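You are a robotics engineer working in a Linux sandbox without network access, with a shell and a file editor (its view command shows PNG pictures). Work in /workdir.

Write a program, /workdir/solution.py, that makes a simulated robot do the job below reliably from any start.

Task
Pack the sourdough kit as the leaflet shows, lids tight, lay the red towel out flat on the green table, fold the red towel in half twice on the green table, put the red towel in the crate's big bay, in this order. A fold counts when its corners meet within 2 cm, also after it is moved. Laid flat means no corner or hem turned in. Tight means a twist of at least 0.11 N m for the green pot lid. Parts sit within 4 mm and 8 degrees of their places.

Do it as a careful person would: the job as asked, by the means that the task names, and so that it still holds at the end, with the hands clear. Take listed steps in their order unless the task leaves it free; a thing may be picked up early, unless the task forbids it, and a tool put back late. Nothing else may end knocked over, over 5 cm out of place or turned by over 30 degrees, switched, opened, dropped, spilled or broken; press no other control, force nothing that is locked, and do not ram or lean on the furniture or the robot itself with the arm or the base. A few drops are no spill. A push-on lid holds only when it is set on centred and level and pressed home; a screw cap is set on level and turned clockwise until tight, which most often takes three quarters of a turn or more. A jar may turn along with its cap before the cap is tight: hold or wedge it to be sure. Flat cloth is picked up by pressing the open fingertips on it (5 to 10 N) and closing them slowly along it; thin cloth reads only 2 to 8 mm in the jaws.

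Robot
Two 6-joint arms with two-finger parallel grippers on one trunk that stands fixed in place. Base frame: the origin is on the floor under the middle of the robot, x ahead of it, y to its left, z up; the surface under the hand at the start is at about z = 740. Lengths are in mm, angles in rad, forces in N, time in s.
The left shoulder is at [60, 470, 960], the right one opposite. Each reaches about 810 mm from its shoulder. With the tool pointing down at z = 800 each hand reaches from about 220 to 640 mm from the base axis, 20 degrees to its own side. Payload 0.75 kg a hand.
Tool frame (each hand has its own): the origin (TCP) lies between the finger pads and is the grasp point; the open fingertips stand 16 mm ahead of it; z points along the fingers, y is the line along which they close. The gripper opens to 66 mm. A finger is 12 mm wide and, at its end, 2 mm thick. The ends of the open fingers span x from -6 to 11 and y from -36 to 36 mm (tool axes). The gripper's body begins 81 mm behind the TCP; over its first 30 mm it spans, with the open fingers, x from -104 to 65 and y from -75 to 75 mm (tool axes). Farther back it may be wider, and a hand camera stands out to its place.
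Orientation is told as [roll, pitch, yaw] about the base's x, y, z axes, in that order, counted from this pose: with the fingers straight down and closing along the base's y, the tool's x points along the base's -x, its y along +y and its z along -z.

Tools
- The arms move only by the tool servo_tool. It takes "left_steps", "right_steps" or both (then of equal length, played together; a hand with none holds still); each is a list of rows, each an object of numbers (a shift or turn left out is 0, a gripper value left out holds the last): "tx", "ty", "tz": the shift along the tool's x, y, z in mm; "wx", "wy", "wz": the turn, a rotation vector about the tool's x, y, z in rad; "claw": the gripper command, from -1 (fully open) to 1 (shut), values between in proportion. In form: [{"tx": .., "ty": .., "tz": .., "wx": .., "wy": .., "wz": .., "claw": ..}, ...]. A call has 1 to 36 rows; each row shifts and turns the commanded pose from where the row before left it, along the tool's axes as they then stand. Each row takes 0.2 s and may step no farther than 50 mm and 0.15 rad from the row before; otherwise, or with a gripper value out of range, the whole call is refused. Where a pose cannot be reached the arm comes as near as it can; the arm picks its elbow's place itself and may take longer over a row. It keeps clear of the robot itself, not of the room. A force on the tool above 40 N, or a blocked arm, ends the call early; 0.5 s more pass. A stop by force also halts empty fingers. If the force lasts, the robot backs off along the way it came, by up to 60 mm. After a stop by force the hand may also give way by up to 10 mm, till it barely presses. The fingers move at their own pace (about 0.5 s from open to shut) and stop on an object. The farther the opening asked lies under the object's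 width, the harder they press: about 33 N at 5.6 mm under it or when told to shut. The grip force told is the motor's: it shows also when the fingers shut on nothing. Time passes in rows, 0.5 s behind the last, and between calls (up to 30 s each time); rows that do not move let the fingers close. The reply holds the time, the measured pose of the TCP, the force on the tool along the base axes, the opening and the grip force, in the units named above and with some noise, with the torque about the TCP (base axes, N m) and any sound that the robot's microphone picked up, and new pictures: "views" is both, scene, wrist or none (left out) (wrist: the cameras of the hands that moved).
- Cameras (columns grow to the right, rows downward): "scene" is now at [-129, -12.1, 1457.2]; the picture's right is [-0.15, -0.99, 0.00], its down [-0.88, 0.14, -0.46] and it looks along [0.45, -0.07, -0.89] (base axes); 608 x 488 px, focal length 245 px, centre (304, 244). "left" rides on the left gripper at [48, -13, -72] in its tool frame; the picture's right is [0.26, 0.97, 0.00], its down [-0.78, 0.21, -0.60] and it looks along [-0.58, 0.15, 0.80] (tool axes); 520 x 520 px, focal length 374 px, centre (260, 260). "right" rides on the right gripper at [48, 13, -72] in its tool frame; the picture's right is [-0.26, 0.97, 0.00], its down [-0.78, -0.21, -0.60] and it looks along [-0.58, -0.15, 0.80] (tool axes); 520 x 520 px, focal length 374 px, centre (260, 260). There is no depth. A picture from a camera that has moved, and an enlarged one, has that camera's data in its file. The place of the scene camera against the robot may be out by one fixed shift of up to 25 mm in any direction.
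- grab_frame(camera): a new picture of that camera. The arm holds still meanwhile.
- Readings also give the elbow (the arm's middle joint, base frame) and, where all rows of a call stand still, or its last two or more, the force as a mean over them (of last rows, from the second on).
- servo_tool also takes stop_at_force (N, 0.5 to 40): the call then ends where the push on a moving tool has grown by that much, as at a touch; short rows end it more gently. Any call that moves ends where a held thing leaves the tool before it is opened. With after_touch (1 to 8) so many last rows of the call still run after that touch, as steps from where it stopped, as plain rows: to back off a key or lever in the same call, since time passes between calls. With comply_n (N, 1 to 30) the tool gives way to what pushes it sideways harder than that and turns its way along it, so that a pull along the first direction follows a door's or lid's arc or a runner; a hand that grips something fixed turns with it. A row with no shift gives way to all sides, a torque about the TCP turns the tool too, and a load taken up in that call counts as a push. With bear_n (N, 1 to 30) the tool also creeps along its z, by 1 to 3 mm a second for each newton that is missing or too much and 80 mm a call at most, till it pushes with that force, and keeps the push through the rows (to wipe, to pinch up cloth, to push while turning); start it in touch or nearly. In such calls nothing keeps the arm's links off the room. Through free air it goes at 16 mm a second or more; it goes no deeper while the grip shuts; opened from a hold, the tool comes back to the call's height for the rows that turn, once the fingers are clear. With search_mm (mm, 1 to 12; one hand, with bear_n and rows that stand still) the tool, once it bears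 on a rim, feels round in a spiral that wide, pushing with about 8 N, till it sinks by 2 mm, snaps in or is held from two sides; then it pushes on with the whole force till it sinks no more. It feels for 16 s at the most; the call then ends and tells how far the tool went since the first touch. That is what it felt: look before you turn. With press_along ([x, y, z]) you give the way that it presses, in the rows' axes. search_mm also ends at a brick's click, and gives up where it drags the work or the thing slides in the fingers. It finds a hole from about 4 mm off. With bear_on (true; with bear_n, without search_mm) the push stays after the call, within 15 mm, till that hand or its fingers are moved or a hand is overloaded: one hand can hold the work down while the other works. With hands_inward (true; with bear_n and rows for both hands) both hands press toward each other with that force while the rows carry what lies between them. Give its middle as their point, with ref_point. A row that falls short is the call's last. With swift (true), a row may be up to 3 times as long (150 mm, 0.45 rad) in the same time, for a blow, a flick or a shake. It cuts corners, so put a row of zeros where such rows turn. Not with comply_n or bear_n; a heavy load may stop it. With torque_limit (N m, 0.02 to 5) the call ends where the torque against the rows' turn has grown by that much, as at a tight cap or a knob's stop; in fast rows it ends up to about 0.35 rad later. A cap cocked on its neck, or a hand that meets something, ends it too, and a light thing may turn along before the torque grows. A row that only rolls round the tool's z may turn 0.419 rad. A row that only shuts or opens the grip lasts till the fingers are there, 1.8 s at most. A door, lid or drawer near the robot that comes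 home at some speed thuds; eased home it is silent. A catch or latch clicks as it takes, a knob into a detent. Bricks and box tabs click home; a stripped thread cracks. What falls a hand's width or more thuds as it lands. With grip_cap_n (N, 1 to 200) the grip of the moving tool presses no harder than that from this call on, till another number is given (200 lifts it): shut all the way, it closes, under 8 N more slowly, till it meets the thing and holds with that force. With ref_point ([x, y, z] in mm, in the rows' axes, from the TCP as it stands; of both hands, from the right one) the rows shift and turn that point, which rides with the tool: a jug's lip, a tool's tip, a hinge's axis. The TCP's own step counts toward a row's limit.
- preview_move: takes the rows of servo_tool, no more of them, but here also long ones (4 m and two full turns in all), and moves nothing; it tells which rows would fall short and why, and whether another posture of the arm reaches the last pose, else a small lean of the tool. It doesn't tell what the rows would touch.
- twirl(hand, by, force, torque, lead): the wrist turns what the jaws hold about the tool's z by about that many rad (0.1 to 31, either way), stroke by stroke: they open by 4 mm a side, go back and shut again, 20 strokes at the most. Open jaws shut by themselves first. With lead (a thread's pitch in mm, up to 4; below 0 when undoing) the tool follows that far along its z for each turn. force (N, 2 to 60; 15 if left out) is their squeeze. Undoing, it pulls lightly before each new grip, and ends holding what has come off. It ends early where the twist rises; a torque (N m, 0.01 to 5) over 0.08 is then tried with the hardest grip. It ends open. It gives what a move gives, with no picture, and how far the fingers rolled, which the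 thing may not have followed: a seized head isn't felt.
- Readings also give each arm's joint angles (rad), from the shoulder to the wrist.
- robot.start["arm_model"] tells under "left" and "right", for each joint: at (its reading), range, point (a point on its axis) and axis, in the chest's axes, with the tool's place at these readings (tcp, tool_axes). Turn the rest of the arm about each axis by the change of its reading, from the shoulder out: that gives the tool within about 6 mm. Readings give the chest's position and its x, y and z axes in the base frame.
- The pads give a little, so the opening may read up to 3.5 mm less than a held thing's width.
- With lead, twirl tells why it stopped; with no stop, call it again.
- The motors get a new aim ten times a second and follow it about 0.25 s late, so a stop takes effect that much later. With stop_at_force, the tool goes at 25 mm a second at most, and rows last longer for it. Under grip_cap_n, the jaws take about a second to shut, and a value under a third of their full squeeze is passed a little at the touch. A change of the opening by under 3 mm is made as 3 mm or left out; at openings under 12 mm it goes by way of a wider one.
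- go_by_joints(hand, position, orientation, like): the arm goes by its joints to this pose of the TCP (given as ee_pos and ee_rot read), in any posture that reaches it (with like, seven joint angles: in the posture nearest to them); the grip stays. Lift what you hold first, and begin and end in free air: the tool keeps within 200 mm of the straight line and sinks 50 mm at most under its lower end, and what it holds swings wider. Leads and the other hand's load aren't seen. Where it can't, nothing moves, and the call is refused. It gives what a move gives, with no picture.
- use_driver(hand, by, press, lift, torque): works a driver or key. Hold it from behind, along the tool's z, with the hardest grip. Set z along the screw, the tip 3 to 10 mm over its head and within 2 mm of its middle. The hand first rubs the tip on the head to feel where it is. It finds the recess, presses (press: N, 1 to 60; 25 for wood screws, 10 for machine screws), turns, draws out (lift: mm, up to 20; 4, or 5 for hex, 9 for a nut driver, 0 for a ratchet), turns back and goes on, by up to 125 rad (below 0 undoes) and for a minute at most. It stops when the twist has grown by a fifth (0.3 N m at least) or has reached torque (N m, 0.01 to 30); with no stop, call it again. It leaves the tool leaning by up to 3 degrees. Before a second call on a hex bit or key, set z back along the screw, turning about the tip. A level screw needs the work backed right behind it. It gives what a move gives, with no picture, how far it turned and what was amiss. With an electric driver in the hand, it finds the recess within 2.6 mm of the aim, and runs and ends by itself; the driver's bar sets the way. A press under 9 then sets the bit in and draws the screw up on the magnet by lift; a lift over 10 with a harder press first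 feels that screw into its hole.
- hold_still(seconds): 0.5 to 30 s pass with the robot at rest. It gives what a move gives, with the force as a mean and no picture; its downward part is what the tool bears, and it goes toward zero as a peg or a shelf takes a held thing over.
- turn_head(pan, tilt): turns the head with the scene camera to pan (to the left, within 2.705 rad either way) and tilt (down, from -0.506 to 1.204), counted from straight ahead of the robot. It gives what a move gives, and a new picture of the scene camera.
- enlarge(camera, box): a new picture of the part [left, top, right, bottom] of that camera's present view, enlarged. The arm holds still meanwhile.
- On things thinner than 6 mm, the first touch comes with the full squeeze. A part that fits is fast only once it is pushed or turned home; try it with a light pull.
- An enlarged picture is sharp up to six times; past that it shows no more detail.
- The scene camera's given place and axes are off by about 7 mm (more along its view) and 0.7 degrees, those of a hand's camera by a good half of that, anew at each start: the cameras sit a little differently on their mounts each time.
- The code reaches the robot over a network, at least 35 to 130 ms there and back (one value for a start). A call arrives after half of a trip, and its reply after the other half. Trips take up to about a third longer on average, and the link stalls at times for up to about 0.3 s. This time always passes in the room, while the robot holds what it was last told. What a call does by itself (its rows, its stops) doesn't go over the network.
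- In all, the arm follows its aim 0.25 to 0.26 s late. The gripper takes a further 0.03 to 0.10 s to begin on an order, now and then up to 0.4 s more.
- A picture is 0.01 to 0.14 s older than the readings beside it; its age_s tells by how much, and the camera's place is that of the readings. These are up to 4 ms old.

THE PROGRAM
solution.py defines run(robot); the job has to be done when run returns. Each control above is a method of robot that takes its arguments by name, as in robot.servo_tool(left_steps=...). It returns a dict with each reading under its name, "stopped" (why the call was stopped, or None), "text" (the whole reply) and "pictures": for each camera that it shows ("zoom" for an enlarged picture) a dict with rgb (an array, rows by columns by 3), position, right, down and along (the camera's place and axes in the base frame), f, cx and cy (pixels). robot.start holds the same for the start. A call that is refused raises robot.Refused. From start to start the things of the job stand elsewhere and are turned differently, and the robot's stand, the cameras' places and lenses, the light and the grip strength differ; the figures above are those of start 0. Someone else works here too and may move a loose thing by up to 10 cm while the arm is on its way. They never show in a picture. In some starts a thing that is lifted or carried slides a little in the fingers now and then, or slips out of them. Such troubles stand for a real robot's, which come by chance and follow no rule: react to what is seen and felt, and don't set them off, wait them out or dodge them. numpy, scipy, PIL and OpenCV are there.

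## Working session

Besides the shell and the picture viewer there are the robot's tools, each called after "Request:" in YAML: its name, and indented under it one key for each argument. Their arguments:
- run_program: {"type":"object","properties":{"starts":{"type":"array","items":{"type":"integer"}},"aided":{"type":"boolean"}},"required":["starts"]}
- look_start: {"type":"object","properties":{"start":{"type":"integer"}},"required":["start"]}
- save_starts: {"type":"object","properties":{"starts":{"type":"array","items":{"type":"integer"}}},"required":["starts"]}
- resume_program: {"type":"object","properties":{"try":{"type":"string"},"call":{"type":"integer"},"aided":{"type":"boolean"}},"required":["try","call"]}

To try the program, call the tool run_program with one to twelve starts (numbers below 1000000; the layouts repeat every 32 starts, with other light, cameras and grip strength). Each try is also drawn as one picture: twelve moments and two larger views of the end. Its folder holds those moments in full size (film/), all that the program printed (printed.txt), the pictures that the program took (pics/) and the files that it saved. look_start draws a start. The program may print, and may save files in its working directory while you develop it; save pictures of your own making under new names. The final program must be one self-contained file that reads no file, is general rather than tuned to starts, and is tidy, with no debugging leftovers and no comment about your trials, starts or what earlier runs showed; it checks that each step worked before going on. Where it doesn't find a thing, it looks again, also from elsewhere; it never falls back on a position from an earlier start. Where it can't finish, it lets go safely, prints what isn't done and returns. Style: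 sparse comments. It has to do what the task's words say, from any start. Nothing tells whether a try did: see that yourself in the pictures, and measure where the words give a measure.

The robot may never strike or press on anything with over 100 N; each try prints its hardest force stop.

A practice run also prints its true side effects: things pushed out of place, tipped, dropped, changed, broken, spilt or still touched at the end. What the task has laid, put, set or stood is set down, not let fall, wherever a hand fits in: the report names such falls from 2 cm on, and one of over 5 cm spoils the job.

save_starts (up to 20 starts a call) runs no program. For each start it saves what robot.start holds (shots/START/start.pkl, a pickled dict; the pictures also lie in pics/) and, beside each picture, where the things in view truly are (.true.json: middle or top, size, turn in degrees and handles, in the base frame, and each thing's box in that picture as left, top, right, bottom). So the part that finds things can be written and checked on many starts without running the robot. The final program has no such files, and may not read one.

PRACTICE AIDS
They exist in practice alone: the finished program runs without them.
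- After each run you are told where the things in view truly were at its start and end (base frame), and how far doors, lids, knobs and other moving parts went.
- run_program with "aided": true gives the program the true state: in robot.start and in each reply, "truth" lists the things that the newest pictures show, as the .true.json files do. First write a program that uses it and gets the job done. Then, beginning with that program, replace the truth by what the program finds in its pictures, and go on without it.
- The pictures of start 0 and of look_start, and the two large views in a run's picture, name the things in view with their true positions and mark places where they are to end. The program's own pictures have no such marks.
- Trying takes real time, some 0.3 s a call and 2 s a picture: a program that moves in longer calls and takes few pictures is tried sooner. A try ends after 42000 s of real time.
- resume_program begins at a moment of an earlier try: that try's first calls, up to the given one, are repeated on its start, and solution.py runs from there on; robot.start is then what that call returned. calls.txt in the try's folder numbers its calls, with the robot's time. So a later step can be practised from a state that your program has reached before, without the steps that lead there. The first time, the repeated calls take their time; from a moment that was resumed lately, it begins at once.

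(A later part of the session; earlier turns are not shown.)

```bash
cd /workdir && cat src/70_towel.py
```

```text
# ---------------------------------------------------------------- the towel

LONG, SHORT = 390.0, 350.0
GAPE = 50.0
Tip = collections.namedtuple('Tip', 'point out angle hem')
Grasp = collections.namedtuple('Grasp', 'point way play')  # the fingers close along way, give or take play degrees


class Outline:
    """The towel's outline in a scene picture, cast on the table, and its pointed places."""

    def __init__(self, view, z=TABLE + 2):
        red = morph(view.tint('red') > 0.5, cv2.MORPH_OPEN, 1)
        pale = (view.tint('table') < 0.3) & (view.rgb[..., 1] > 0.9 * np.median(view.rgb[..., 1]))
        self.view, self.stripes = view, np.float32(pale & ~red & morph(red, cv2.MORPH_CLOSE, 14))
        patches = blobs(morph(red | (self.stripes > 0), cv2.MORPH_CLOSE, 4), 3000)
        if not patches:
            raise Trouble('the towel is not in view')
        pixels = max(cv2.findContours(np.uint8(patches[0]), cv2.RETR_EXTERNAL, cv2.CHAIN_APPROX_NONE)[0], key=len)
        points = ndimage.gaussian_filter1d(view.onto(pixels[:, 0], z), 1.5, axis=0, mode='wrap')
        run = np.r_[0, np.cumsum(norm(np.diff(points, axis=0), axis=1))]
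        self.points = np.stack([np.interp(np.arange(0, run[-1], 2.0), run, column) for column in points.T], 1)
        self.area = cv2.contourArea(np.float32(self.points[:, :2])) / (LONG * SHORT)
        before, after = (unit(np.roll(self.points, 18 * way, 0) - np.roll(self.points, 3 * way, 0)) for way in (1, -1))
        angles = np.arctan2(np.cross(after, before)[:, 2], (before * after).sum(1)) % (2 * np.pi)
        bulge = self.points - ndimage.gaussian_filter1d(self.points, 8, axis=0, mode='wrap')
        height = norm(bulge, axis=1) * (angles < 140 * DEG)
        peaks = (height > 2) & (height == ndimage.maximum_filter1d(height, 25, mode='wrap'))
        self.tips = [self.tip(k, -unit(before[k] + after[k]), angles[k]) for k in np.flatnonzero(peaks)]
        show_outline(view, self)  #DBG

    def tip(self, k, out, angle):
        """The stripes run beside the long hem, so they end in the other edge of a true corner."""
        before, after = (sample(self.stripes, self.view.project(np.roll(self.points, -k, 0)[way * np.arange(4, 23)] - 9 * out)).mean()
                         for way in (-1, 1))
        is_corner = abs(before - after) > 0.15 and 60 * DEG < angle < 125 * DEG
        return Tip(self.points[k] + 1.5 * out, out, angle, spin(np.sign(before - after) * 135 * DEG * Z) @ out if is_corner else None)

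    def extreme(self, way):
        """The tip that sticks out farthest that way."""
        point = self.points[(self.points @ way).argmax()]
        close = self.points[norm(self.points - point, axis=1) < 45]
        return min([tip for tip in self.tips if norm(tip.point - point) < 25]
                   + [Tip(point, unit(point - close.mean(0)), np.pi, None)], key=lambda tip: tip.angle)

    def corners(self):
        """Near right, far right, far left and near left, from a line fitted to each side."""
        box = np.c_[cv2.boxPoints(cv2.minAreaRect(np.float32(self.points[:, :2]))), self.points[:4, 2]]
        box = box[np.argsort([bearing(corner - box.mean(0)) for corner in box])]
        lines = []
        for a, b in zip(np.roll(box, 1, 0), box):
            along, inward = unit(b - a), np.cross(Z, unit(b - a))
            s, depth = (self.points - a) @ along, (self.points - a) @ inward
            near = (np.abs(s / norm(b - a) - 0.5) < 0.4) & (depth < 0.4 * depth.max())
            slope, offset = np.polyfit(s[near], depth[near], 1) if near.sum() > 5 else (0, 0)
            normal = inward - slope * along
            lines.append(np.r_[normal[:2], -offset - normal @ a])
        meets = np.cross(lines, np.roll(lines, -1, 0))
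        return np.c_[meets[:, :2] / meets[:, 2:], box[:, 2]]

    def sides(self):
        """The lengths of the near, right, far and left side."""
        corners = self.corners()
        return norm(corners - np.roll(corners, 1, 0), axis=1)

    def flaw(self):
        """How far it strays from a four-sided shape."""
        corners = self.corners()
        sides = np.vstack([np.linspace(a, b, 30) for a, b in zip(np.roll(corners, 1, 0), corners)])
        return cKDTree(self.points).query(sides)[0].max()

    def trailing(self, arm):
        return self.extreme(unit([-1, 0.45 * arm.sign, 0]))

    def near_corners(self):
        return [self.extreme(unit([-1, side, 0])) for side in (1, -1)]

    def shows_long_hem(self):
        """Whether a whole long hem faces the robot."""
        a, b = self.near_corners()
        hem = np.linspace(a.point, b.point, 20)
        return (0.91 * LONG < a.point[1] - b.point[1] < 1.05 * LONG and max(a.angle, b.angle) < 120 * DEG
                and cKDTree(self.points).query(hem)[0].max() < 30)

    def is_flat(self):
        return self.flaw() < 10 and np.abs(self.sides() - (LONG, SHORT, LONG, SHORT)).max() < 16


def corner_grasp(point, hem, side, slant=90, play=20):
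    """A pinch with the outer fingertip just inside a corner, closing at that slant to the long hem."""
    c, s = np.cos(slant * DEG), np.sin(slant * DEG)
    way = c * hem + s * side
    return Grasp(point + (5 + 9 * s) * hem + (5 + 5 * c) * side + GAPE / 2 * way, way, play)


def tip_grasp(tip):
    if tip.hem is None:
        return Grasp(tip.point - (GAPE / 2 + 10) * tip.out, -tip.out, 40 if tip.angle < 75 * DEG else 90)
    return corner_grasp(tip.point, tip.hem, -np.sqrt(2) * tip.out - tip.hem, 80)


def reaching(arm, point, yaw, toward, least=0):
    """The tool pose with the fingertips at the point, leaning toward that bearing by as nearly least degrees as it can."""
    options = []
    for lean in sorted(range(0, 85, 3), key=lambda lean: abs(lean - least)):
        R = spin(lean * DEG * np.cross(heading(toward), Z)) @ downward(yaw)
        T = pose(point - R @ TIP, R)
        options.append((arm.strain(T), T))
        if options[-1][0] < 0.6:
            break
    return min(options, key=first)[1]


def limb(arm, T):
    """Points of the hand and the forearm."""
    q = arm.joints(T)
    elbow = arm.shoulder + spin(q[0] * Z) @ spin(q[1] * Y) @ UPPER
    core = np.vstack([np.linspace(carry(T, -110 * Z), wrist(T), 4), np.linspace(wrist(T), elbow, 10)])
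    return np.vstack([carry(T, hand_points(GAPE))] + [core + 35 * way for way in (X, Y, Z, -X, -Y, -Z)])


class Folder:
    """Works in a lane of the table to the left of the crate; the origin is the middle of the flat towel's near hem."""

    def __init__(self, rig, scene):
        self.rig, self.scene = rig, scene
        self.origin = np.array([max(scene.table.foot[0] - 342, 268),
                                max(carry(scene.crate.T, CRATE_CORNERS)[:, 1].max() + 245, 30), TABLE])
        self.yaws = {}  # of the hands that hold the towel, the latest last

    def look(self, height=2):
        return Outline(self.rig.overview(self.origin + [[-25, -400, 0], [-25, 400, 0], [480, 0, 0]], 1040), TABLE + height)

    def place(self, arm):
        return carry(arm.tool, TIP) - self.origin

    def span(self):
        places = [self.place(arm) for arm in self.yaws]
        return norm(places[0] - places[-1])

    def abreast(self, x, span, z):
        return {arm: np.array([x, arm.sign * span / 2, z]) for arm in self.yaws}

    def move(self, *legs, speed=210.0, least=0, rest=0):
        """Takes the fingertips that hold the towel through points of the lane."""
        legs = [{arm: reaching(arm, self.origin + point, self.yaws[arm], arm.radial(self.origin + point), least)
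                 for arm, point in leg.items()} for leg in legs]
        arrived = self.rig.go(*legs, speed=speed, rest=rest, touching=len(legs[0]) > 1)
        log('  moved', arrived, [(arm.side, arm.miss(T), arm.width, int(180 - tilt(T) / DEG), self.rig.reply[arm.side + '_ft_force']) for arm, T in legs[-1].items()])  #DBG
        if not arrived:
            self.jaws(self.yaws, [0])
        if any(arm.width < 0.8 for arm in self.yaws):
            raise Trouble('the towel slipped out of the fingers')

    def jaws(self, arms, widths, shifts=None):
        """Takes the fingers through the widths, while the hands shift evenly."""
        rows = {arm.side + '_steps': [{**(arm.row(shifted(arm.command, shifts[arm] / len(widths))) if shifts else {}),
                                       'claw': float(1 - 2 * width / OPEN)} for width in widths] for arm in arms}
        if self.rig.call('servo_tool', **rows)['stopped']:
            for arm in arms:
                arm.resync()

    def pinching(self, arm, grasp, relief):
        """The cost, the yaw and the tool pose of the best way to make that pinch."""
        others = [cKDTree(limb(other, other.tool)) for other in self.yaws if other is not arm]
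        options = []
        for half, off in itertools.product((-90, 90), range(-grasp.play, grasp.play + 1, 10)):
            yaw = bearing(grasp.way) + (half + off) * DEG
            for least in (0, 15, 27):
                T = reaching(arm, grasp.point, yaw, yaw, least)
                cost = relief.cost(arm, shifted(T, 6 * Z), hand_points(GAPE), 35) / 3 + abs(off) + (180 - tilt(T) / DEG) / 2
                if cost < np.inf and all(other.query(limb(arm, T))[0].min() > 20 for other in others):
                    options.append((cost + 15 * abs(wrap(yaw - arm.radial(grasp.point))), yaw, T))
                    break
        return min(options, key=first, default=(np.inf, None, None))

    def bear(self, poses, force):
        self.rig.follow({arm: arm.path(shifted(T, 10 * Z), 90) + arm.path(arm.pressing(force, T), 70, shifted(T, 10 * Z))
                         for arm, T in poses.items()}, touching=True)

    def pinch(self, plan, from_edge=True, height=2):
        """Pinches the towel where plan(outline) says. At an edge the inner fingertip stays and the outer one gathers."""
        relief = Relief(self.scene, 'towel')
        for gape in (GAPE, GAPE + 8, OPEN):
            yaws, poses, ways = {}, {}, {}
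            for arm, grasp in plan(self.look(height)).items():
                point = grasp.point * (1, 1, 0) + (TABLE + 2) * Z + from_edge * (gape - GAPE) * 0.7 * grasp.way
                cost, yaws[arm], poses[arm] = self.pinching(arm, grasp._replace(point=point), relief)
                if cost == np.inf:
                    raise Trouble('the towel cannot be reached')
                ways[arm] = poses[arm][:3, 1] * np.sign(poses[arm][:3, 1] @ grasp.way)
            if any(abs(arm.width - gape) > 2 for arm in poses):
                self.jaws(poses, [gape])
            Relief(self.scene, 'towel').travel({arm: shifted(T, 40 * Z) for arm, T in poses.items()}, 0)
            self.bear(poses, 9)
            self.jaws(poses, np.linspace(gape, 0, 7)[1:], {arm: from_edge * gape / 2 * way for arm, way in ways.items()})
            self.rig.go({arm: shifted(T, from_edge * gape / 2 * ways[arm] + 12 * Z) for arm, T in poses.items()}, speed=50)
            if any(arm.width > 4 for arm in poses):
                self.jaws(poses, [0])
            for arm, T in poses.items(): log('pinch', arm.side, carry(T, TIP), 'yaw %.0f lean %.0f' % (wrap(yaws[arm]) / DEG, 180 - tilt(T) / DEG), arm.miss(T), arm.width, gape)  #DBG
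            self.yaws.update(yaws)
            if all(arm.width > 0.8 for arm in poses):
                return ways
            self.smooth_out(ways, from_edge)
        raise Trouble('the fingers miss the towel')

    def smooth_out(self, ways, from_edge=True):
        """Opens the fingers while they bear on the table, which spreads the pleat out again."""
        self.bear({arm: shifted(arm.tool, (2 - self.place(arm)[2]) * Z) for arm in ways}, 6)
        self.jaws(ways, np.linspace(12, GAPE, 6), {arm: -from_edge * (GAPE / 2 + 6) * way for arm, way in ways.items()})
        self.withdraw(ways, 20 * Z, 50 * Z)

    def let_go(self, arms):
        """Lowers these hands to the table, unless they are empty, and opens them there."""
        high = {arm: self.place(arm) * (1, 1, 0) + 15 * Z for arm in arms if arm in self.yaws and self.place(arm)[2] > 30}
        if high:
            self.move(high)
        self.jaws(arms, [GAPE])
        self.withdraw(arms, 60 * Z)

    def withdraw(self, arms, *steps):
        for arm in arms:
            self.yaws.pop(arm, None)
        self.rig.go(*[{arm: shifted(arm.tool, step) for arm in arms} for step in steps], speed=130)
        self.rig.park(arms)

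    def stretch(self, x, z, span):
        """Moves the hands apart till the towel holds them back."""
        while span < 520:
            self.move(self.abreast(x, span, z))
            if self.span() < span - 8:
                break
            span += 16
        log('span', span, self.span())  #DBG
        return self.span() + 2

    def trail(self):
        """Lets the towel hang and lays it down with its lowest part toward the robot."""
        alone = len(self.yaws) == 1
        span, height = (140, 540) if alone else (self.span(), 420)
        self.move({arm: self.place(arm) * (1, 1, 0) + (max(self.place(a)[2] for a in self.yaws) + 60) * Z for arm in self.yaws}, least=20)
        self.yaws = {arm: -arm.sign * 50 * DEG for arm in self.yaws}
        if not alone:
            span = self.stretch(180, height, max(span, 200))
        length = np.interp(span, (140, 240, 350, 430, 490), (470, 380, 305, 255, 225))
        legs = [self.abreast(x, span, max(length + z, 15)) for x, z in ((120, 70), (-25, 40), (-15, 10), (135, -70), (315, -290))]
        if alone:
            for leg, aside in zip(legs, (70, 0, 0, 40, 130)):
                for arm, point in leg.items():
                    point[1] = arm.sign * aside - self.origin[1]
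        self.move(*legs[:2], rest=3)
        self.move(*legs[2:], speed=160, least=24)

    def first_grip(self, outline):
        if outline.area > 0.6:
            return {arm: tip_grasp(tip) for arm, tip in zip(self.rig.arms, outline.near_corners())}
        relief = Relief(self.scene, 'towel')
        tips = sorted(outline.tips, key=lambda tip: tip.angle)[:3] + [outline.extreme(way) for way in (Y, -Y)]
        _, arm, tip = min(((self.pinching(arm, tip_grasp(tip), relief)[0] / 3 + tip.angle / DEG + 30 * (tip.hem is None)
                            + 100 * (tip.point[0] < 265), arm, tip) for arm in self.rig.arms for tip in tips), key=first)
        return {arm: tip_grasp(tip)}

    def regrip(self, outline):
        """A hand takes the trailing corner on its side: the free hand, or else the one with the older grip.

        Where the towel hangs by a diagonal, that hand holds on toward which the corner's long hem runs."""
        arm, keeper = sorted(self.rig.arms, key=lambda arm: arm is list(self.yaws)[-1])
        if self.span() > LONG:
            hems = {arm: outline.trailing(arm).hem for arm in (arm, keeper)}
            arm = next((arm for arm, hem in hems.items() if hem is not None and hem[1] * arm.sign < 0), arm)
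        if arm in self.yaws:
            self.let_go([arm])
        self.pinch(lambda outline: {arm: tip_grasp(outline.trailing(arm))})

    def lay_out(self, slant):
        """Lifts the towel by its near hem and draws it over the table toward the robot."""
        def plan(outline):
            a, b = (tip.point for tip in outline.near_corners())
            return {arm: corner_grasp(corner, arm.sign * unit(b - a), np.cross(unit(a - b), Z), slant, 0)
                    for arm, corner in zip(self.rig.arms, (a, b))}

        ways = self.pinch(plan)
        turn = np.pi / 2 - bearing(self.place(self.rig.left) - self.place(self.rig.right))
        self.yaws = {arm: yaw + turn for arm, yaw in self.yaws.items()}
        inset = 5 + 5 * np.cos(slant * DEG) + GAPE * np.sin(slant * DEG)
        span, length = self.span(), SHORT - inset
        self.move({arm: self.place(arm) + (30, 0, 80) for arm in self.yaws}, self.abreast(220, span, length + 40))
        span = self.stretch(220, length + 40, span + 12)
        self.move(self.abreast(SHORT + 25, span, length + 25), rest=3)
        self.move(*[self.abreast(x, span, z) for x, z in ((SHORT + 20, length), (SHORT - 90, length - 75), (inset + 25, 40), (inset, 14))], speed=160)
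        self.smooth_out({arm: spin(turn * Z) @ way for arm, way in ways.items()})

    def recover(self):
        """Takes away the hands that hold nothing."""
        self.yaws = {arm: yaw for arm, yaw in self.yaws.items() if arm.width > 0.8}
        empty = [arm for arm in self.rig.arms if arm not in self.yaws]
        if empty:
            self.let_go(empty)

    def flatten(self):
        for _ in range(ROUNDS):
            try:
                if not self.yaws:
                    self.pinch(self.first_grip)
                self.trail()
                outline = self.look()
                if len(self.yaws) < 2 or not outline.shows_long_hem():
                    self.regrip(outline)
                    continue
                self.let_go(self.rig.arms)
                self.lay_out(next_slant())
                if self.look().is_flat():
                    return
            except Trouble as trouble:
                log('TROUBLE', trouble)  #DBG
                self.recover()
        raise Trouble('the towel does not lie flat')

    def lay(self, ends, way, length, floor=0):
        """Lays down what hangs that long from the hands, which go that way to the ends."""
        legs = [{arm: end - back * way + (floor + z) * Z for arm, end in ends.items()}
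                for back, z in ((length + 50, length + 45), (length + 45, length + 8), (length - 60, length - 60), (22, 26), (0, 14))]
        self.move(legs[0], rest=3, speed=150)
        self.move(*legs[1:], speed=140)

    def slip_off(self, way):
        """Opens the fingers a little and goes on that way, so that the pleat falls forward."""
        arms = list(self.yaws)
        self.jaws(arms, (14, 24))
        self.withdraw(arms, 14 * way + 6 * Z, 30 * way + 45 * Z)

    def fold_lengthwise(self):
        """Lifts the towel by its middle line, so that both halves hang, and lays them down together."""
        def plan(outline):
            c = outline.corners()
            ends, way = (c[2:].mean(0), c[:2].mean(0)), unit(c[1] + c[2] - c[0] - c[3])
            return {arm: Grasp(end + 18 * unit(c.mean(0) - end) + OFFSETS[0] * way, way, 0) for arm, end in zip(self.rig.arms, ends)}

        self.pinch(plan, False)
        self.yaws = {arm: -arm.sign * np.pi / 2 for arm in self.yaws}
        span, length = self.span() + 4, (SHORT - GAPE) / 2
        self.move({arm: self.place(arm) + 100 * Z for arm in self.yaws}, self.abreast(SHORT / 2, span, length + 45), speed=150)
        span = self.stretch(SHORT / 2, length + 45, span + 10)
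        self.lay(self.abreast(50, span, 0), -X, length)
        again(self, self.abreast(50, span, 0), -X, length)  #DBG
        self.slip_off(-X)

    def fold_across(self):
        arm, length = self.rig.left, (LONG - GAPE) / 2

        def plan(outline):
            c = outline.corners()
            way = unit(c[2] + c[3] - c[0] - c[1])
            return {arm: Grasp(c.mean(0) + OFFSETS[1] * way, way, 0)}

        way = -self.pinch(plan, False, 5)[arm]
        spot = self.place(arm) * (1, 1, 0)
        self.move({arm: spot + (length + 60) * Z}, speed=150)
        end = {arm: spot + (spot[1] + self.origin[1] + 10) * way}
        self.lay(end, way, length + 10)
        again(self, end, way, length + 10)  #DBG
        self.slip_off(way)

    def stow(self):
        """Lifts the folded towel by its last fold and lays it into the bay."""
        arm, crate, length = self.rig.right, self.scene.crate, LONG / 2 - GAPE - 5

        def plan(outline):
            c = outline.corners()
            way = unit(c[2] + c[3] - c[0] - c[1])
            return {arm: Grasp(c[:2].mean(0) + (GAPE / 2 + OFFSETS[2]) * way, way, 0)}

        behind = self.pinch(plan, height=8)[arm]
        turn, relief, options = self.yaws[arm] - bearing(-behind), Relief(self.scene, 'towel'), []
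        for way in np.array([X, -X, Y, -Y]) @ crate.T[:3, :3].T:
            end = carry(crate.T, Crate.BAY) + (length - LONG / 4) * way
            T = reaching(arm, end + 14 * Z, bearing(way) + turn, arm.radial(end))
            start = reaching(arm, end + (length + 45) * (Z - way), bearing(way) + turn, arm.radial(end - (length + 45) * way))
            options.append((relief.cost(arm, T, hand_points(24)) + 40 * arm.strain(start) ** 3 + 180 - tilt(T) / DEG
                            + 50 * max(way @ crate.T[:3, 1], 0), way, end))
        cost, way, end = min(options, key=first)
        log('stow', cost, way, end)  #DBG
        self.move({arm: self.place(arm) + (length + 110) * Z}, speed=150)
        snap(self.rig, 'carry')  #DBG
        self.yaws[arm] = bearing(way) + turn
        end = end - self.origin
        self.move({arm: end + (length + 110) * Z - (length + 10) * way}, rest=3, speed=150)
        self.move(*[{arm: end - back * way + z * Z} for back, z in ((length + 10, length + 20), (length - 75, length - 50), (18, 34), (0, 20))], speed=120)
        snap(self.rig, 'bay', ['right'])  #DBG
        self.slip_off(way)
```

```bash
cd /workdir && cat src/50_scene.py src/55_plan.py
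```

```text
# ---------------------------------------------------------------- what is on the table

POTS = (('green', 52, 62), ('yellow', 47, 56), ('purple', 42, 50), ('blue', 37, 44))
CELL = 4.0
GRID = np.stack(np.meshgrid(np.arange(140, 1080, CELL), np.arange(-920, 800, CELL), TABLE, indexing='ij'), -1)[:, :, 0]
STILL = spread(.4, .4, 0, 0, 0, .1)
LOOSE = spread(12, 12, 0, 0, 0, 8)


def disk(radius):
    return cv2.getStructuringElement(cv2.MORPH_ELLIPSE, (2 * radius + 1,) * 2)


def morph(mask, operation, radius):
    return cv2.morphologyEx(np.uint8(mask), operation, disk(radius)) > 0


def cells(points):
    return np.clip(np.rint((points[..., :2] - GRID[0, 0, :2]) / CELL), 0, np.array(GRID.shape[:2]) - 1).astype(np.int32)


def footprint(points):
    hull = cv2.convexHull(cells(points)[:, ::-1].copy())
    return cv2.fillConvexPoly(np.zeros(GRID.shape[:2], np.float32), hull, 1.0)


class Scene:
    """The things on the table, as last seen."""

    def __init__(self, rig):
        self.rig = rig
        self.table, self.crate = Table(), Crate()
        self.pots, self.lids = [], []
        for (tint, width, height), (x, y, _) in zip(POTS, Crate.HOLES):
            r = width / 2
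            self.pots.append(Thing(tint + ' pot', tint, [drum(r + .1, .4, height - 14), drum(r - 2.6, 20, height - 1.3)],
                                   [((0, 0, height), r - 4.6)], pose([x, y, Crate.FLOOR])))
            self.lids.append(Thing(tint + ' lid', tint, [drum(r + .85, 0, 14.5)],
                                   seat=pose([x, y, Crate.FLOOR + height - 11])))
        self.brush = Thing('brush', 'wood', [drum(18.3, .4, 22), drum(19, 22, 31.5), drum(12.5, 42, 53.5)],
                           seat=pose([*Crate.HOLES[4][:2], Crate.FLOOR]))
        self.scraper = Thing('scraper', 'white', [block((-40, -2, 0), (40, 2, 60))],
                             seat=pose(Crate.SLOT + Crate.FLOOR * Z))
        self.rest = Thing('scraper rest', 'wood', [block((-40, -20, 0), (40, 20, 6)), block((-36, -7, 6), (36, 7, 18))])
        self.rest.width = 14
        self.parts = [self.scraper, self.brush] + self.pots + self.lids
        self.packed = []
        self.towel = self.leaflet = None

    @property
    def known(self):
        return [thing for thing in [self.crate, self.rest] + self.parts if thing.T is not None]

    def on_table(self, points, margin=0.0):
        return (np.abs(carry(inverse(self.table.T), points)[..., :2]) < self.table.solids[0][1][:2] - margin).all(-1)

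    def overview(self):
        low, high, _ = self.table.solids[0]
        corners = [[x, y, z] for x, z in ((low[0] - 15, 0), (high[0], 45)) for y in (low[1] - 20, high[1] + 20)]
        return self.rig.overview(carry(self.table.T, corners), 1080)

    def find_table(self):
        """Finds the table and the crate, and from their edges the scene camera's true pose."""
        self.rig.face(0.0, 0.85)
        head = self.rig.head
        patches = blobs(morph(sample(head.tint('table'), head.project(GRID)) > 0.5, cv2.MORPH_OPEN, 3), 10000)
        if not patches:
            raise Trouble('the green table is not in view')
        low, high = np.percentile(GRID[patches[0]], (0.5, 99.5), axis=0)
        self.table.T = standing([high[0] - 345, (low[1] + high[1]) / 2])
        view = self.overview()
        doubt, free = spread(1, 1, 20, 1.5, 1.5, 1.5), spread(80, 80, 0, 0, 0, 0)
        align(view, {self.table: free}, (), doubt, (40, 30, 20, 10, 6, 3), head.T)
        self.find_crate(view)
        align(view, {self.table: free, self.crate: LOOSE}, [self.crate], doubt, (4, 2, 2), head.T)
        head.T = view.T
        return view

    def best_place(self, view, thing, guesses, reach=24):
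        """Tries the guessed poses and leaves the thing at the best; returns how well it fits there."""
        options = []
        others = self.known
        for thing.T in guesses:
            score, shift = match(view, [(thing.tint, trace(view, thing, others))], reach)
            middle = thing.middle
            options.append((score, shifted(thing.T, view.onto(view.project(middle) + shift, middle[2]) - middle)))
        fits = []
        for score, thing.T in sorted(options, key=lambda option: -option[0])[:3]:
            found = align(view, {thing: LOOSE}, others)[0][thing]
            fits.append(((score + found) / 2, thing.T))
        score, thing.T = max(fits, key=first, default=(0, None))
        return score

    def find_crate(self, view):
        warm = (np.abs(view.chroma - np.float32([.28, -.42])) < (.21, .32)).all(2).astype(np.float32)
        plan = (sample(warm, view.project(GRID + 18 * Z)) > 0.5) & self.on_table(GRID)
        guesses = []
        for patch in blobs(morph(ndimage.binary_fill_holes(plan), cv2.MORPH_OPEN, 4), 2000)[:1]:
            centre, (a, b), angle = cv2.minAreaRect(np.float32(GRID[patch][:, :2]))
            guesses = [standing(centre, (angle + 90 * (a > b) + half + more) * DEG)
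                       for half in (0, 180) for more in (-4, -2, 0, 2, 4)]
        if self.crate.T is not None:
            guesses.append(self.crate.T)
        if self.best_place(view, self.crate, guesses) < 0.35:
            raise Trouble('the crate is not in view')
        self.follow_crate()

    def follow_crate(self):
        for part in self.packed:
            part.T = self.crate.T @ part.seat

    def find_part(self, view, part):
        marked = morph(view.tint(part.tint) > 0.5, cv2.MORPH_OPEN, 1)
        stats, centres = cv2.connectedComponentsWithStats(np.uint8(marked))[2:]
        z = TABLE + 6 * (part is self.scraper)
        spots = view.onto(centres[(stats[:, 4] > 120) & (stats[:, 4] < 15000)], z + part.height / 2)
        yaws = np.arange(0, 180, 15) * DEG if part is self.scraper else (0,)
        part.T = None
        score = self.best_place(view, part, [standing(spot, yaw, z) for spot in spots[self.on_table(spots)] for yaw in yaws])
        log('  find', part.name, round(score, 2))  #DBG
        if score < 0.35:
            part.T = None

    def find_clutter(self, view):
        """Estimates the heights of the towel and of the leaflet, which leans away from its foot."""
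        inside = self.on_table(GRID, 12)
        self.towel = np.zeros(GRID.shape[:2], np.float32)
        red = (sample(view.tint('red'), view.project(GRID + 12 * Z)) > 0.5) & inside
        for patch in blobs(morph(red, cv2.MORPH_CLOSE, 4), 300):
            self.towel[patch] = np.minimum(15 + 1.5 * CELL * ndimage.distance_transform_edt(patch), 60)[patch]
        self.leaflet = np.zeros_like(self.towel)
        white = (sample(view.tint('white'), view.project(GRID)) > 0.5) & inside
        for patch in blobs(morph(morph(white, cv2.MORPH_CLOSE, 1), cv2.MORPH_OPEN, 2), 1200):
            behind = np.cumsum(footprint(GRID[patch]), axis=0) * CELL
            self.leaflet = np.maximum(self.leaflet, np.minimum(2.8 * behind, 280), dtype=np.float32)

    def survey(self):
        """Looks at the whole table with the arms out of the way."""
        self.rig.park()
        if self.table.T is None:
            view = self.find_table()
        else:
            view = self.overview()
            self.find_crate(view)
        wanted = [part for part in self.pots + [self.scraper, self.brush] + self.lids
                  if part not in self.packed and all(arm.load is not part for arm in self.rig.arms)]
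        for part in wanted:
            part.T = None
        for part in wanted:
            self.find_part(view, part)
            if part is self.scraper and part.T is not None:
                self.rest.T = shifted(part.T, -6 * Z)
        align(view, {thing: LOOSE for thing in self.known if thing in wanted + [self.rest]}, self.known)
        self.find_clutter(view)
        show('survey', view, self.known + [self.table], self.known)  #DBG
        return view

    def sight(self, arm, target=None, view=None):
        """Looks through the hand's camera: places what it holds and the target, and learns the arm's errors.

        Returns the share of each thing's outline that was seen."""
        view = view or arm.picture()
        view.T = arm.mount
        Fingers(arm.width).mask(view)
        held = self.check_hold(arm, view) if arm.load and arm.load.is_round else 0
        expected, slopes = arm.camera_model()
        doubt = slopes @ arm.doubt @ slopes.T + spread(.3, .3, .3, .08, .08, .08)
        others = self.known
        marks = [thing for thing in others if all(a.load is not thing for a in self.rig.arms)]
        view.T, reaches = expected, (6, 4, 2.5, 2)
        if np.trace(doubt[3:, 3:]) > (0.8 * DEG) ** 2 or np.trace(doubt[:3, :3]) > 4 ** 2:
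            aim(view, marks, others, 88, range(-9, 10, 3))
            aim(view, marks, others, 16, range(-2, 3))
            reaches = (20, 14, 10, 8) + reaches
        elif target is not None:
            self.best_place(view, target, [target.T], 30)
        loose = {thing: LOOSE if thing is target else spread(1.5, 1.5, 1, 1, 1, .1) if thing in self.packed else STILL
                 for thing in marks}
        found, left = align(view, {**loose, self.table: spread(.4, .4, .3, 0, 0, .03)}, others, doubt, reaches, expected)
        change = gap(expected, view.T)
        if max(found.values()) > 0.6 and change @ np.linalg.solve(doubt, change) < 40:
            gain = arm.doubt @ slopes.T @ np.linalg.inv(doubt)
            arm.errors += gain @ change
            arm.doubt -= gain @ (doubt - left) @ gain.T
            arm.doubt[6:9, 6:9] += 0.02 * np.eye(3)
        log('  sight', arm.side, tw(change), 'chi %.1f' % (change @ np.linalg.solve(doubt, change)), 'held %.2f' % held, {t.name: round(float(f), 1) for t, f in found.items() if f > 0 or t is target})  #DBG
        if arm.load:
            arm.load.T, found[arm.load] = arm.tool @ arm.hold, held
        if target is not None:
            seen = arm.tool @ arm.mount @ inverse(view.T) @ target.T
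            target.T = shifted(target.T, (seen[:3, 3] - target.foot) * (1, 1, 0))
        show(arm.side, view, others + [self.table], others)  #DBG
        self.follow_crate()
        return found

    def check_hold(self, arm, view):
        """Finds how a round part sits in the fingers, where it may have slid or pivoted."""
        part = arm.load
        pivoted = [pose(PAD, spin(angle * DEG * Y)) @ pose(-PAD) @ arm.hold for angle in range(-18, 19, 3)]
        slide(view, part, pivoted, np.array([[x, 0, z] for x in range(-8, 9) for z in range(-8, 11)]))
        found = align(view, {part: spread(2, 1, 2, 2, 3, 1)}, reaches=(7, 5, 3, 2, 2), any_edge=True)[0][part]
        log('  hold', part.name, '%.2f' % found, tw(gap(arm.hold, part.T)))  #DBG
        show('hold', view, [part])  #DBG
        if found > 0.6:
            arm.hold = part.T
        part.T = arm.tool @ arm.hold
        return found

    def follow_moved_crate(self):
        """Finds the crate again near its last place, while an arm may hide some of it."""
        guesses = [self.crate.T @ pose(R=spin(angle * DEG * Z)) for angle in range(-30, 31, 3)]
        if self.best_place(self.overview(), self.crate, guesses, 120) < 0.3:
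            raise Trouble('the crate is not in view')
        self.follow_crate()

    def check_blade(self, arm):
        """Finds from the scene camera how the scraper sits in the fingers."""
        part = arm.load
        part.T = arm.tool @ arm.hold
        view = self.rig.overview(part.middle + [[-20, -20, -20], [20, 20, 20]], 1400)
        axes = np.kron(np.eye(2), part.T[:3, :3])
        found = align(view, {part: axes @ spread(6, .3, 6, .1, 8, .1) @ axes.T}, reaches=(20, 14, 9, 6, 4, 2.5))[0][part]
        log('  blade', '%.2f' % found, tw(gap(arm.hold, inverse(arm.tool) @ part.T)))  #DBG
        show('blade', view, [part])  #DBG
        if found > 0.35:
            arm.hold = inverse(arm.tool) @ part.T
        part.T = arm.tool @ arm.hold
        truth(part)  #DBG

    def calibrate(self):
        """Shows each hand's camera the things on its side from several poses."""
        parts = np.mean([part.foot for part in self.parts if part.T is not None], 0)
        marks = {self.rig.left: parts, self.rig.right: carry(self.crate.T, -80 * Y)}
        stations = []
        for turn, lean, back, z in ((0, 0, 150, 1010), (-60, 0, 120, 930), (0, 28, 190, 920), (60, 0, 120, 930)):
            goals = {}
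            for arm, mark in marks.items():
                yaw = arm.radial(mark) + turn * DEG
                spot = (mark - back * heading(yaw) - arm.shoulder)[:2]
                spot = arm.shoulder[:2] + unit(spot) * np.clip(norm(spot), 240 + 3 * lean, 430)
                goals[arm] = pose([*spot, z], downward(bearing(mark[:2] - spot + 40 * heading(yaw)[:2]), lean * DEG))
            self.rig.go(goals, rest=2)
            stations.append((self.rig.reply, {arm: arm.picture() for arm in marks}))
        for arm in marks:
            arm.find_mount([views[arm] for _, views in stations])
        for self.rig.reply, views in stations:
            for arm, view in views.items():
                self.sight(arm, view=view)
# ---------------------------------------------------------------- keeping clear

PLATE = 200, 833  # front edge and top of the plate that bears the arms
BODY = np.array([[x, y, -81.0] for x in np.linspace(-104, 65, 13) for y in np.linspace(-75, 75, 11)
                 if abs(x) < 50 or abs(y) < 40]
                + [[65, y, z] for z in np.linspace(-72, -150, 6) for y in np.linspace(-45, 45, 7)])


def hand_points(opening):
    fingers = [[x, side * (opening / 2 + y), TIP[2] - d] for d in range(0, 97, 8) for side in (-1, 1)
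               for x in np.linspace(-3 - .353 * d, 10 + .196 * d, 3 + d // 30) for y in (.095 * d, 2 + .445 * d)]
    return np.vstack([fingers, BODY])


class Relief:
    """How high things stand on the table, widened by margins of -1 to 4 cells."""

    def __init__(self, scene, *without):
        heights = TABLE + np.maximum(scene.towel * ('towel' not in without), scene.leaflet)
        heights[GRID[..., 0] < PLATE[0]] = PLATE[1]
        for thing in scene.known:
            if thing not in without:
                for corners in thing.corners():
                    corners = carry(thing.T, corners)
                    heights = np.maximum(heights, footprint(corners) * np.float32(corners[:, 2].max()))
        self.rig, self.heights = scene.rig, heights
        self.maps = np.array([cv2.erode(heights, disk(1))] + [cv2.dilate(heights, disk(margin)) for margin in range(5)])

    def depths(self, points):
        """How deep the points reach into the relief, for each margin."""
        i, j = cells(points).T
        return (self.maps[:, i, j] - points[:, 2]).max(1)

    def cost(self, arm, T, points, rise=80):
        """How awkward and how tight the pose is; about 40 at the limit of what can be done."""
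        strain = max(arm.strain(T), arm.strain(shifted(T, rise * Z)))
        if strain > 1:
            return np.inf
        depths, q = self.depths(carry(T, points)), arm.joints(T)
        return (np.inf if depths[0] > 0 else
                np.clip(depths[1:], 0, 8) @ (6, 2, 1, .5, .3) + 40 * strain ** 3 + 2 * abs(q[3]) + 1.5 * q[5] ** 2)

    def best_pose(self, arm, place, hold, opening, turns=24):
        """The cost and the tool pose of the best way to have a thing, held so, at that place."""
        points, best = hand_points(opening), (np.inf, None)
        for turn in range(turns):
            T = place @ pose(R=spin(2 * np.pi * turn / turns * Z)) @ inverse(hold)
            if abs(T[2, 1]) < 0.15:
                best = min(best, (self.cost(arm, T, points), T), key=first)
        return best

    def route(self, arm, goal):
        """Up, across over everything and down to the goal."""
        points, path = hand_points(arm.width), [arm.tool]
        if arm.load:
            points = np.vstack([points] + [carry(arm.hold, corners) for corners in arm.load.corners()])
        top = max(T[2, 3] + self.depths(carry(T, points))[-1] for T in path + arm.path(goal, 60)) + 15
        if not arm.load and norm(arm.miss(goal)[:2]) > 40:
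            top = max(top, TABLE + 95)
        for T in [shifted(T, (top - T[2, 3]) * Z) for T in (arm.tool, goal) if T[2, 3] < top] + [goal]:
            path += arm.path(T, start=path[-1])
        return path[1:]

    def travel(self, goals, rest=2):
        for _ in range(3):
            self.rig.follow({arm: self.route(arm, goal) for arm, goal in goals.items()}, rest)
            for arm in goals:
                arm.check_load()
            if all(norm(arm.miss(goal)) < 12 for arm, goal in goals.items()):
                return
        raise Trouble('an arm is held up')
```

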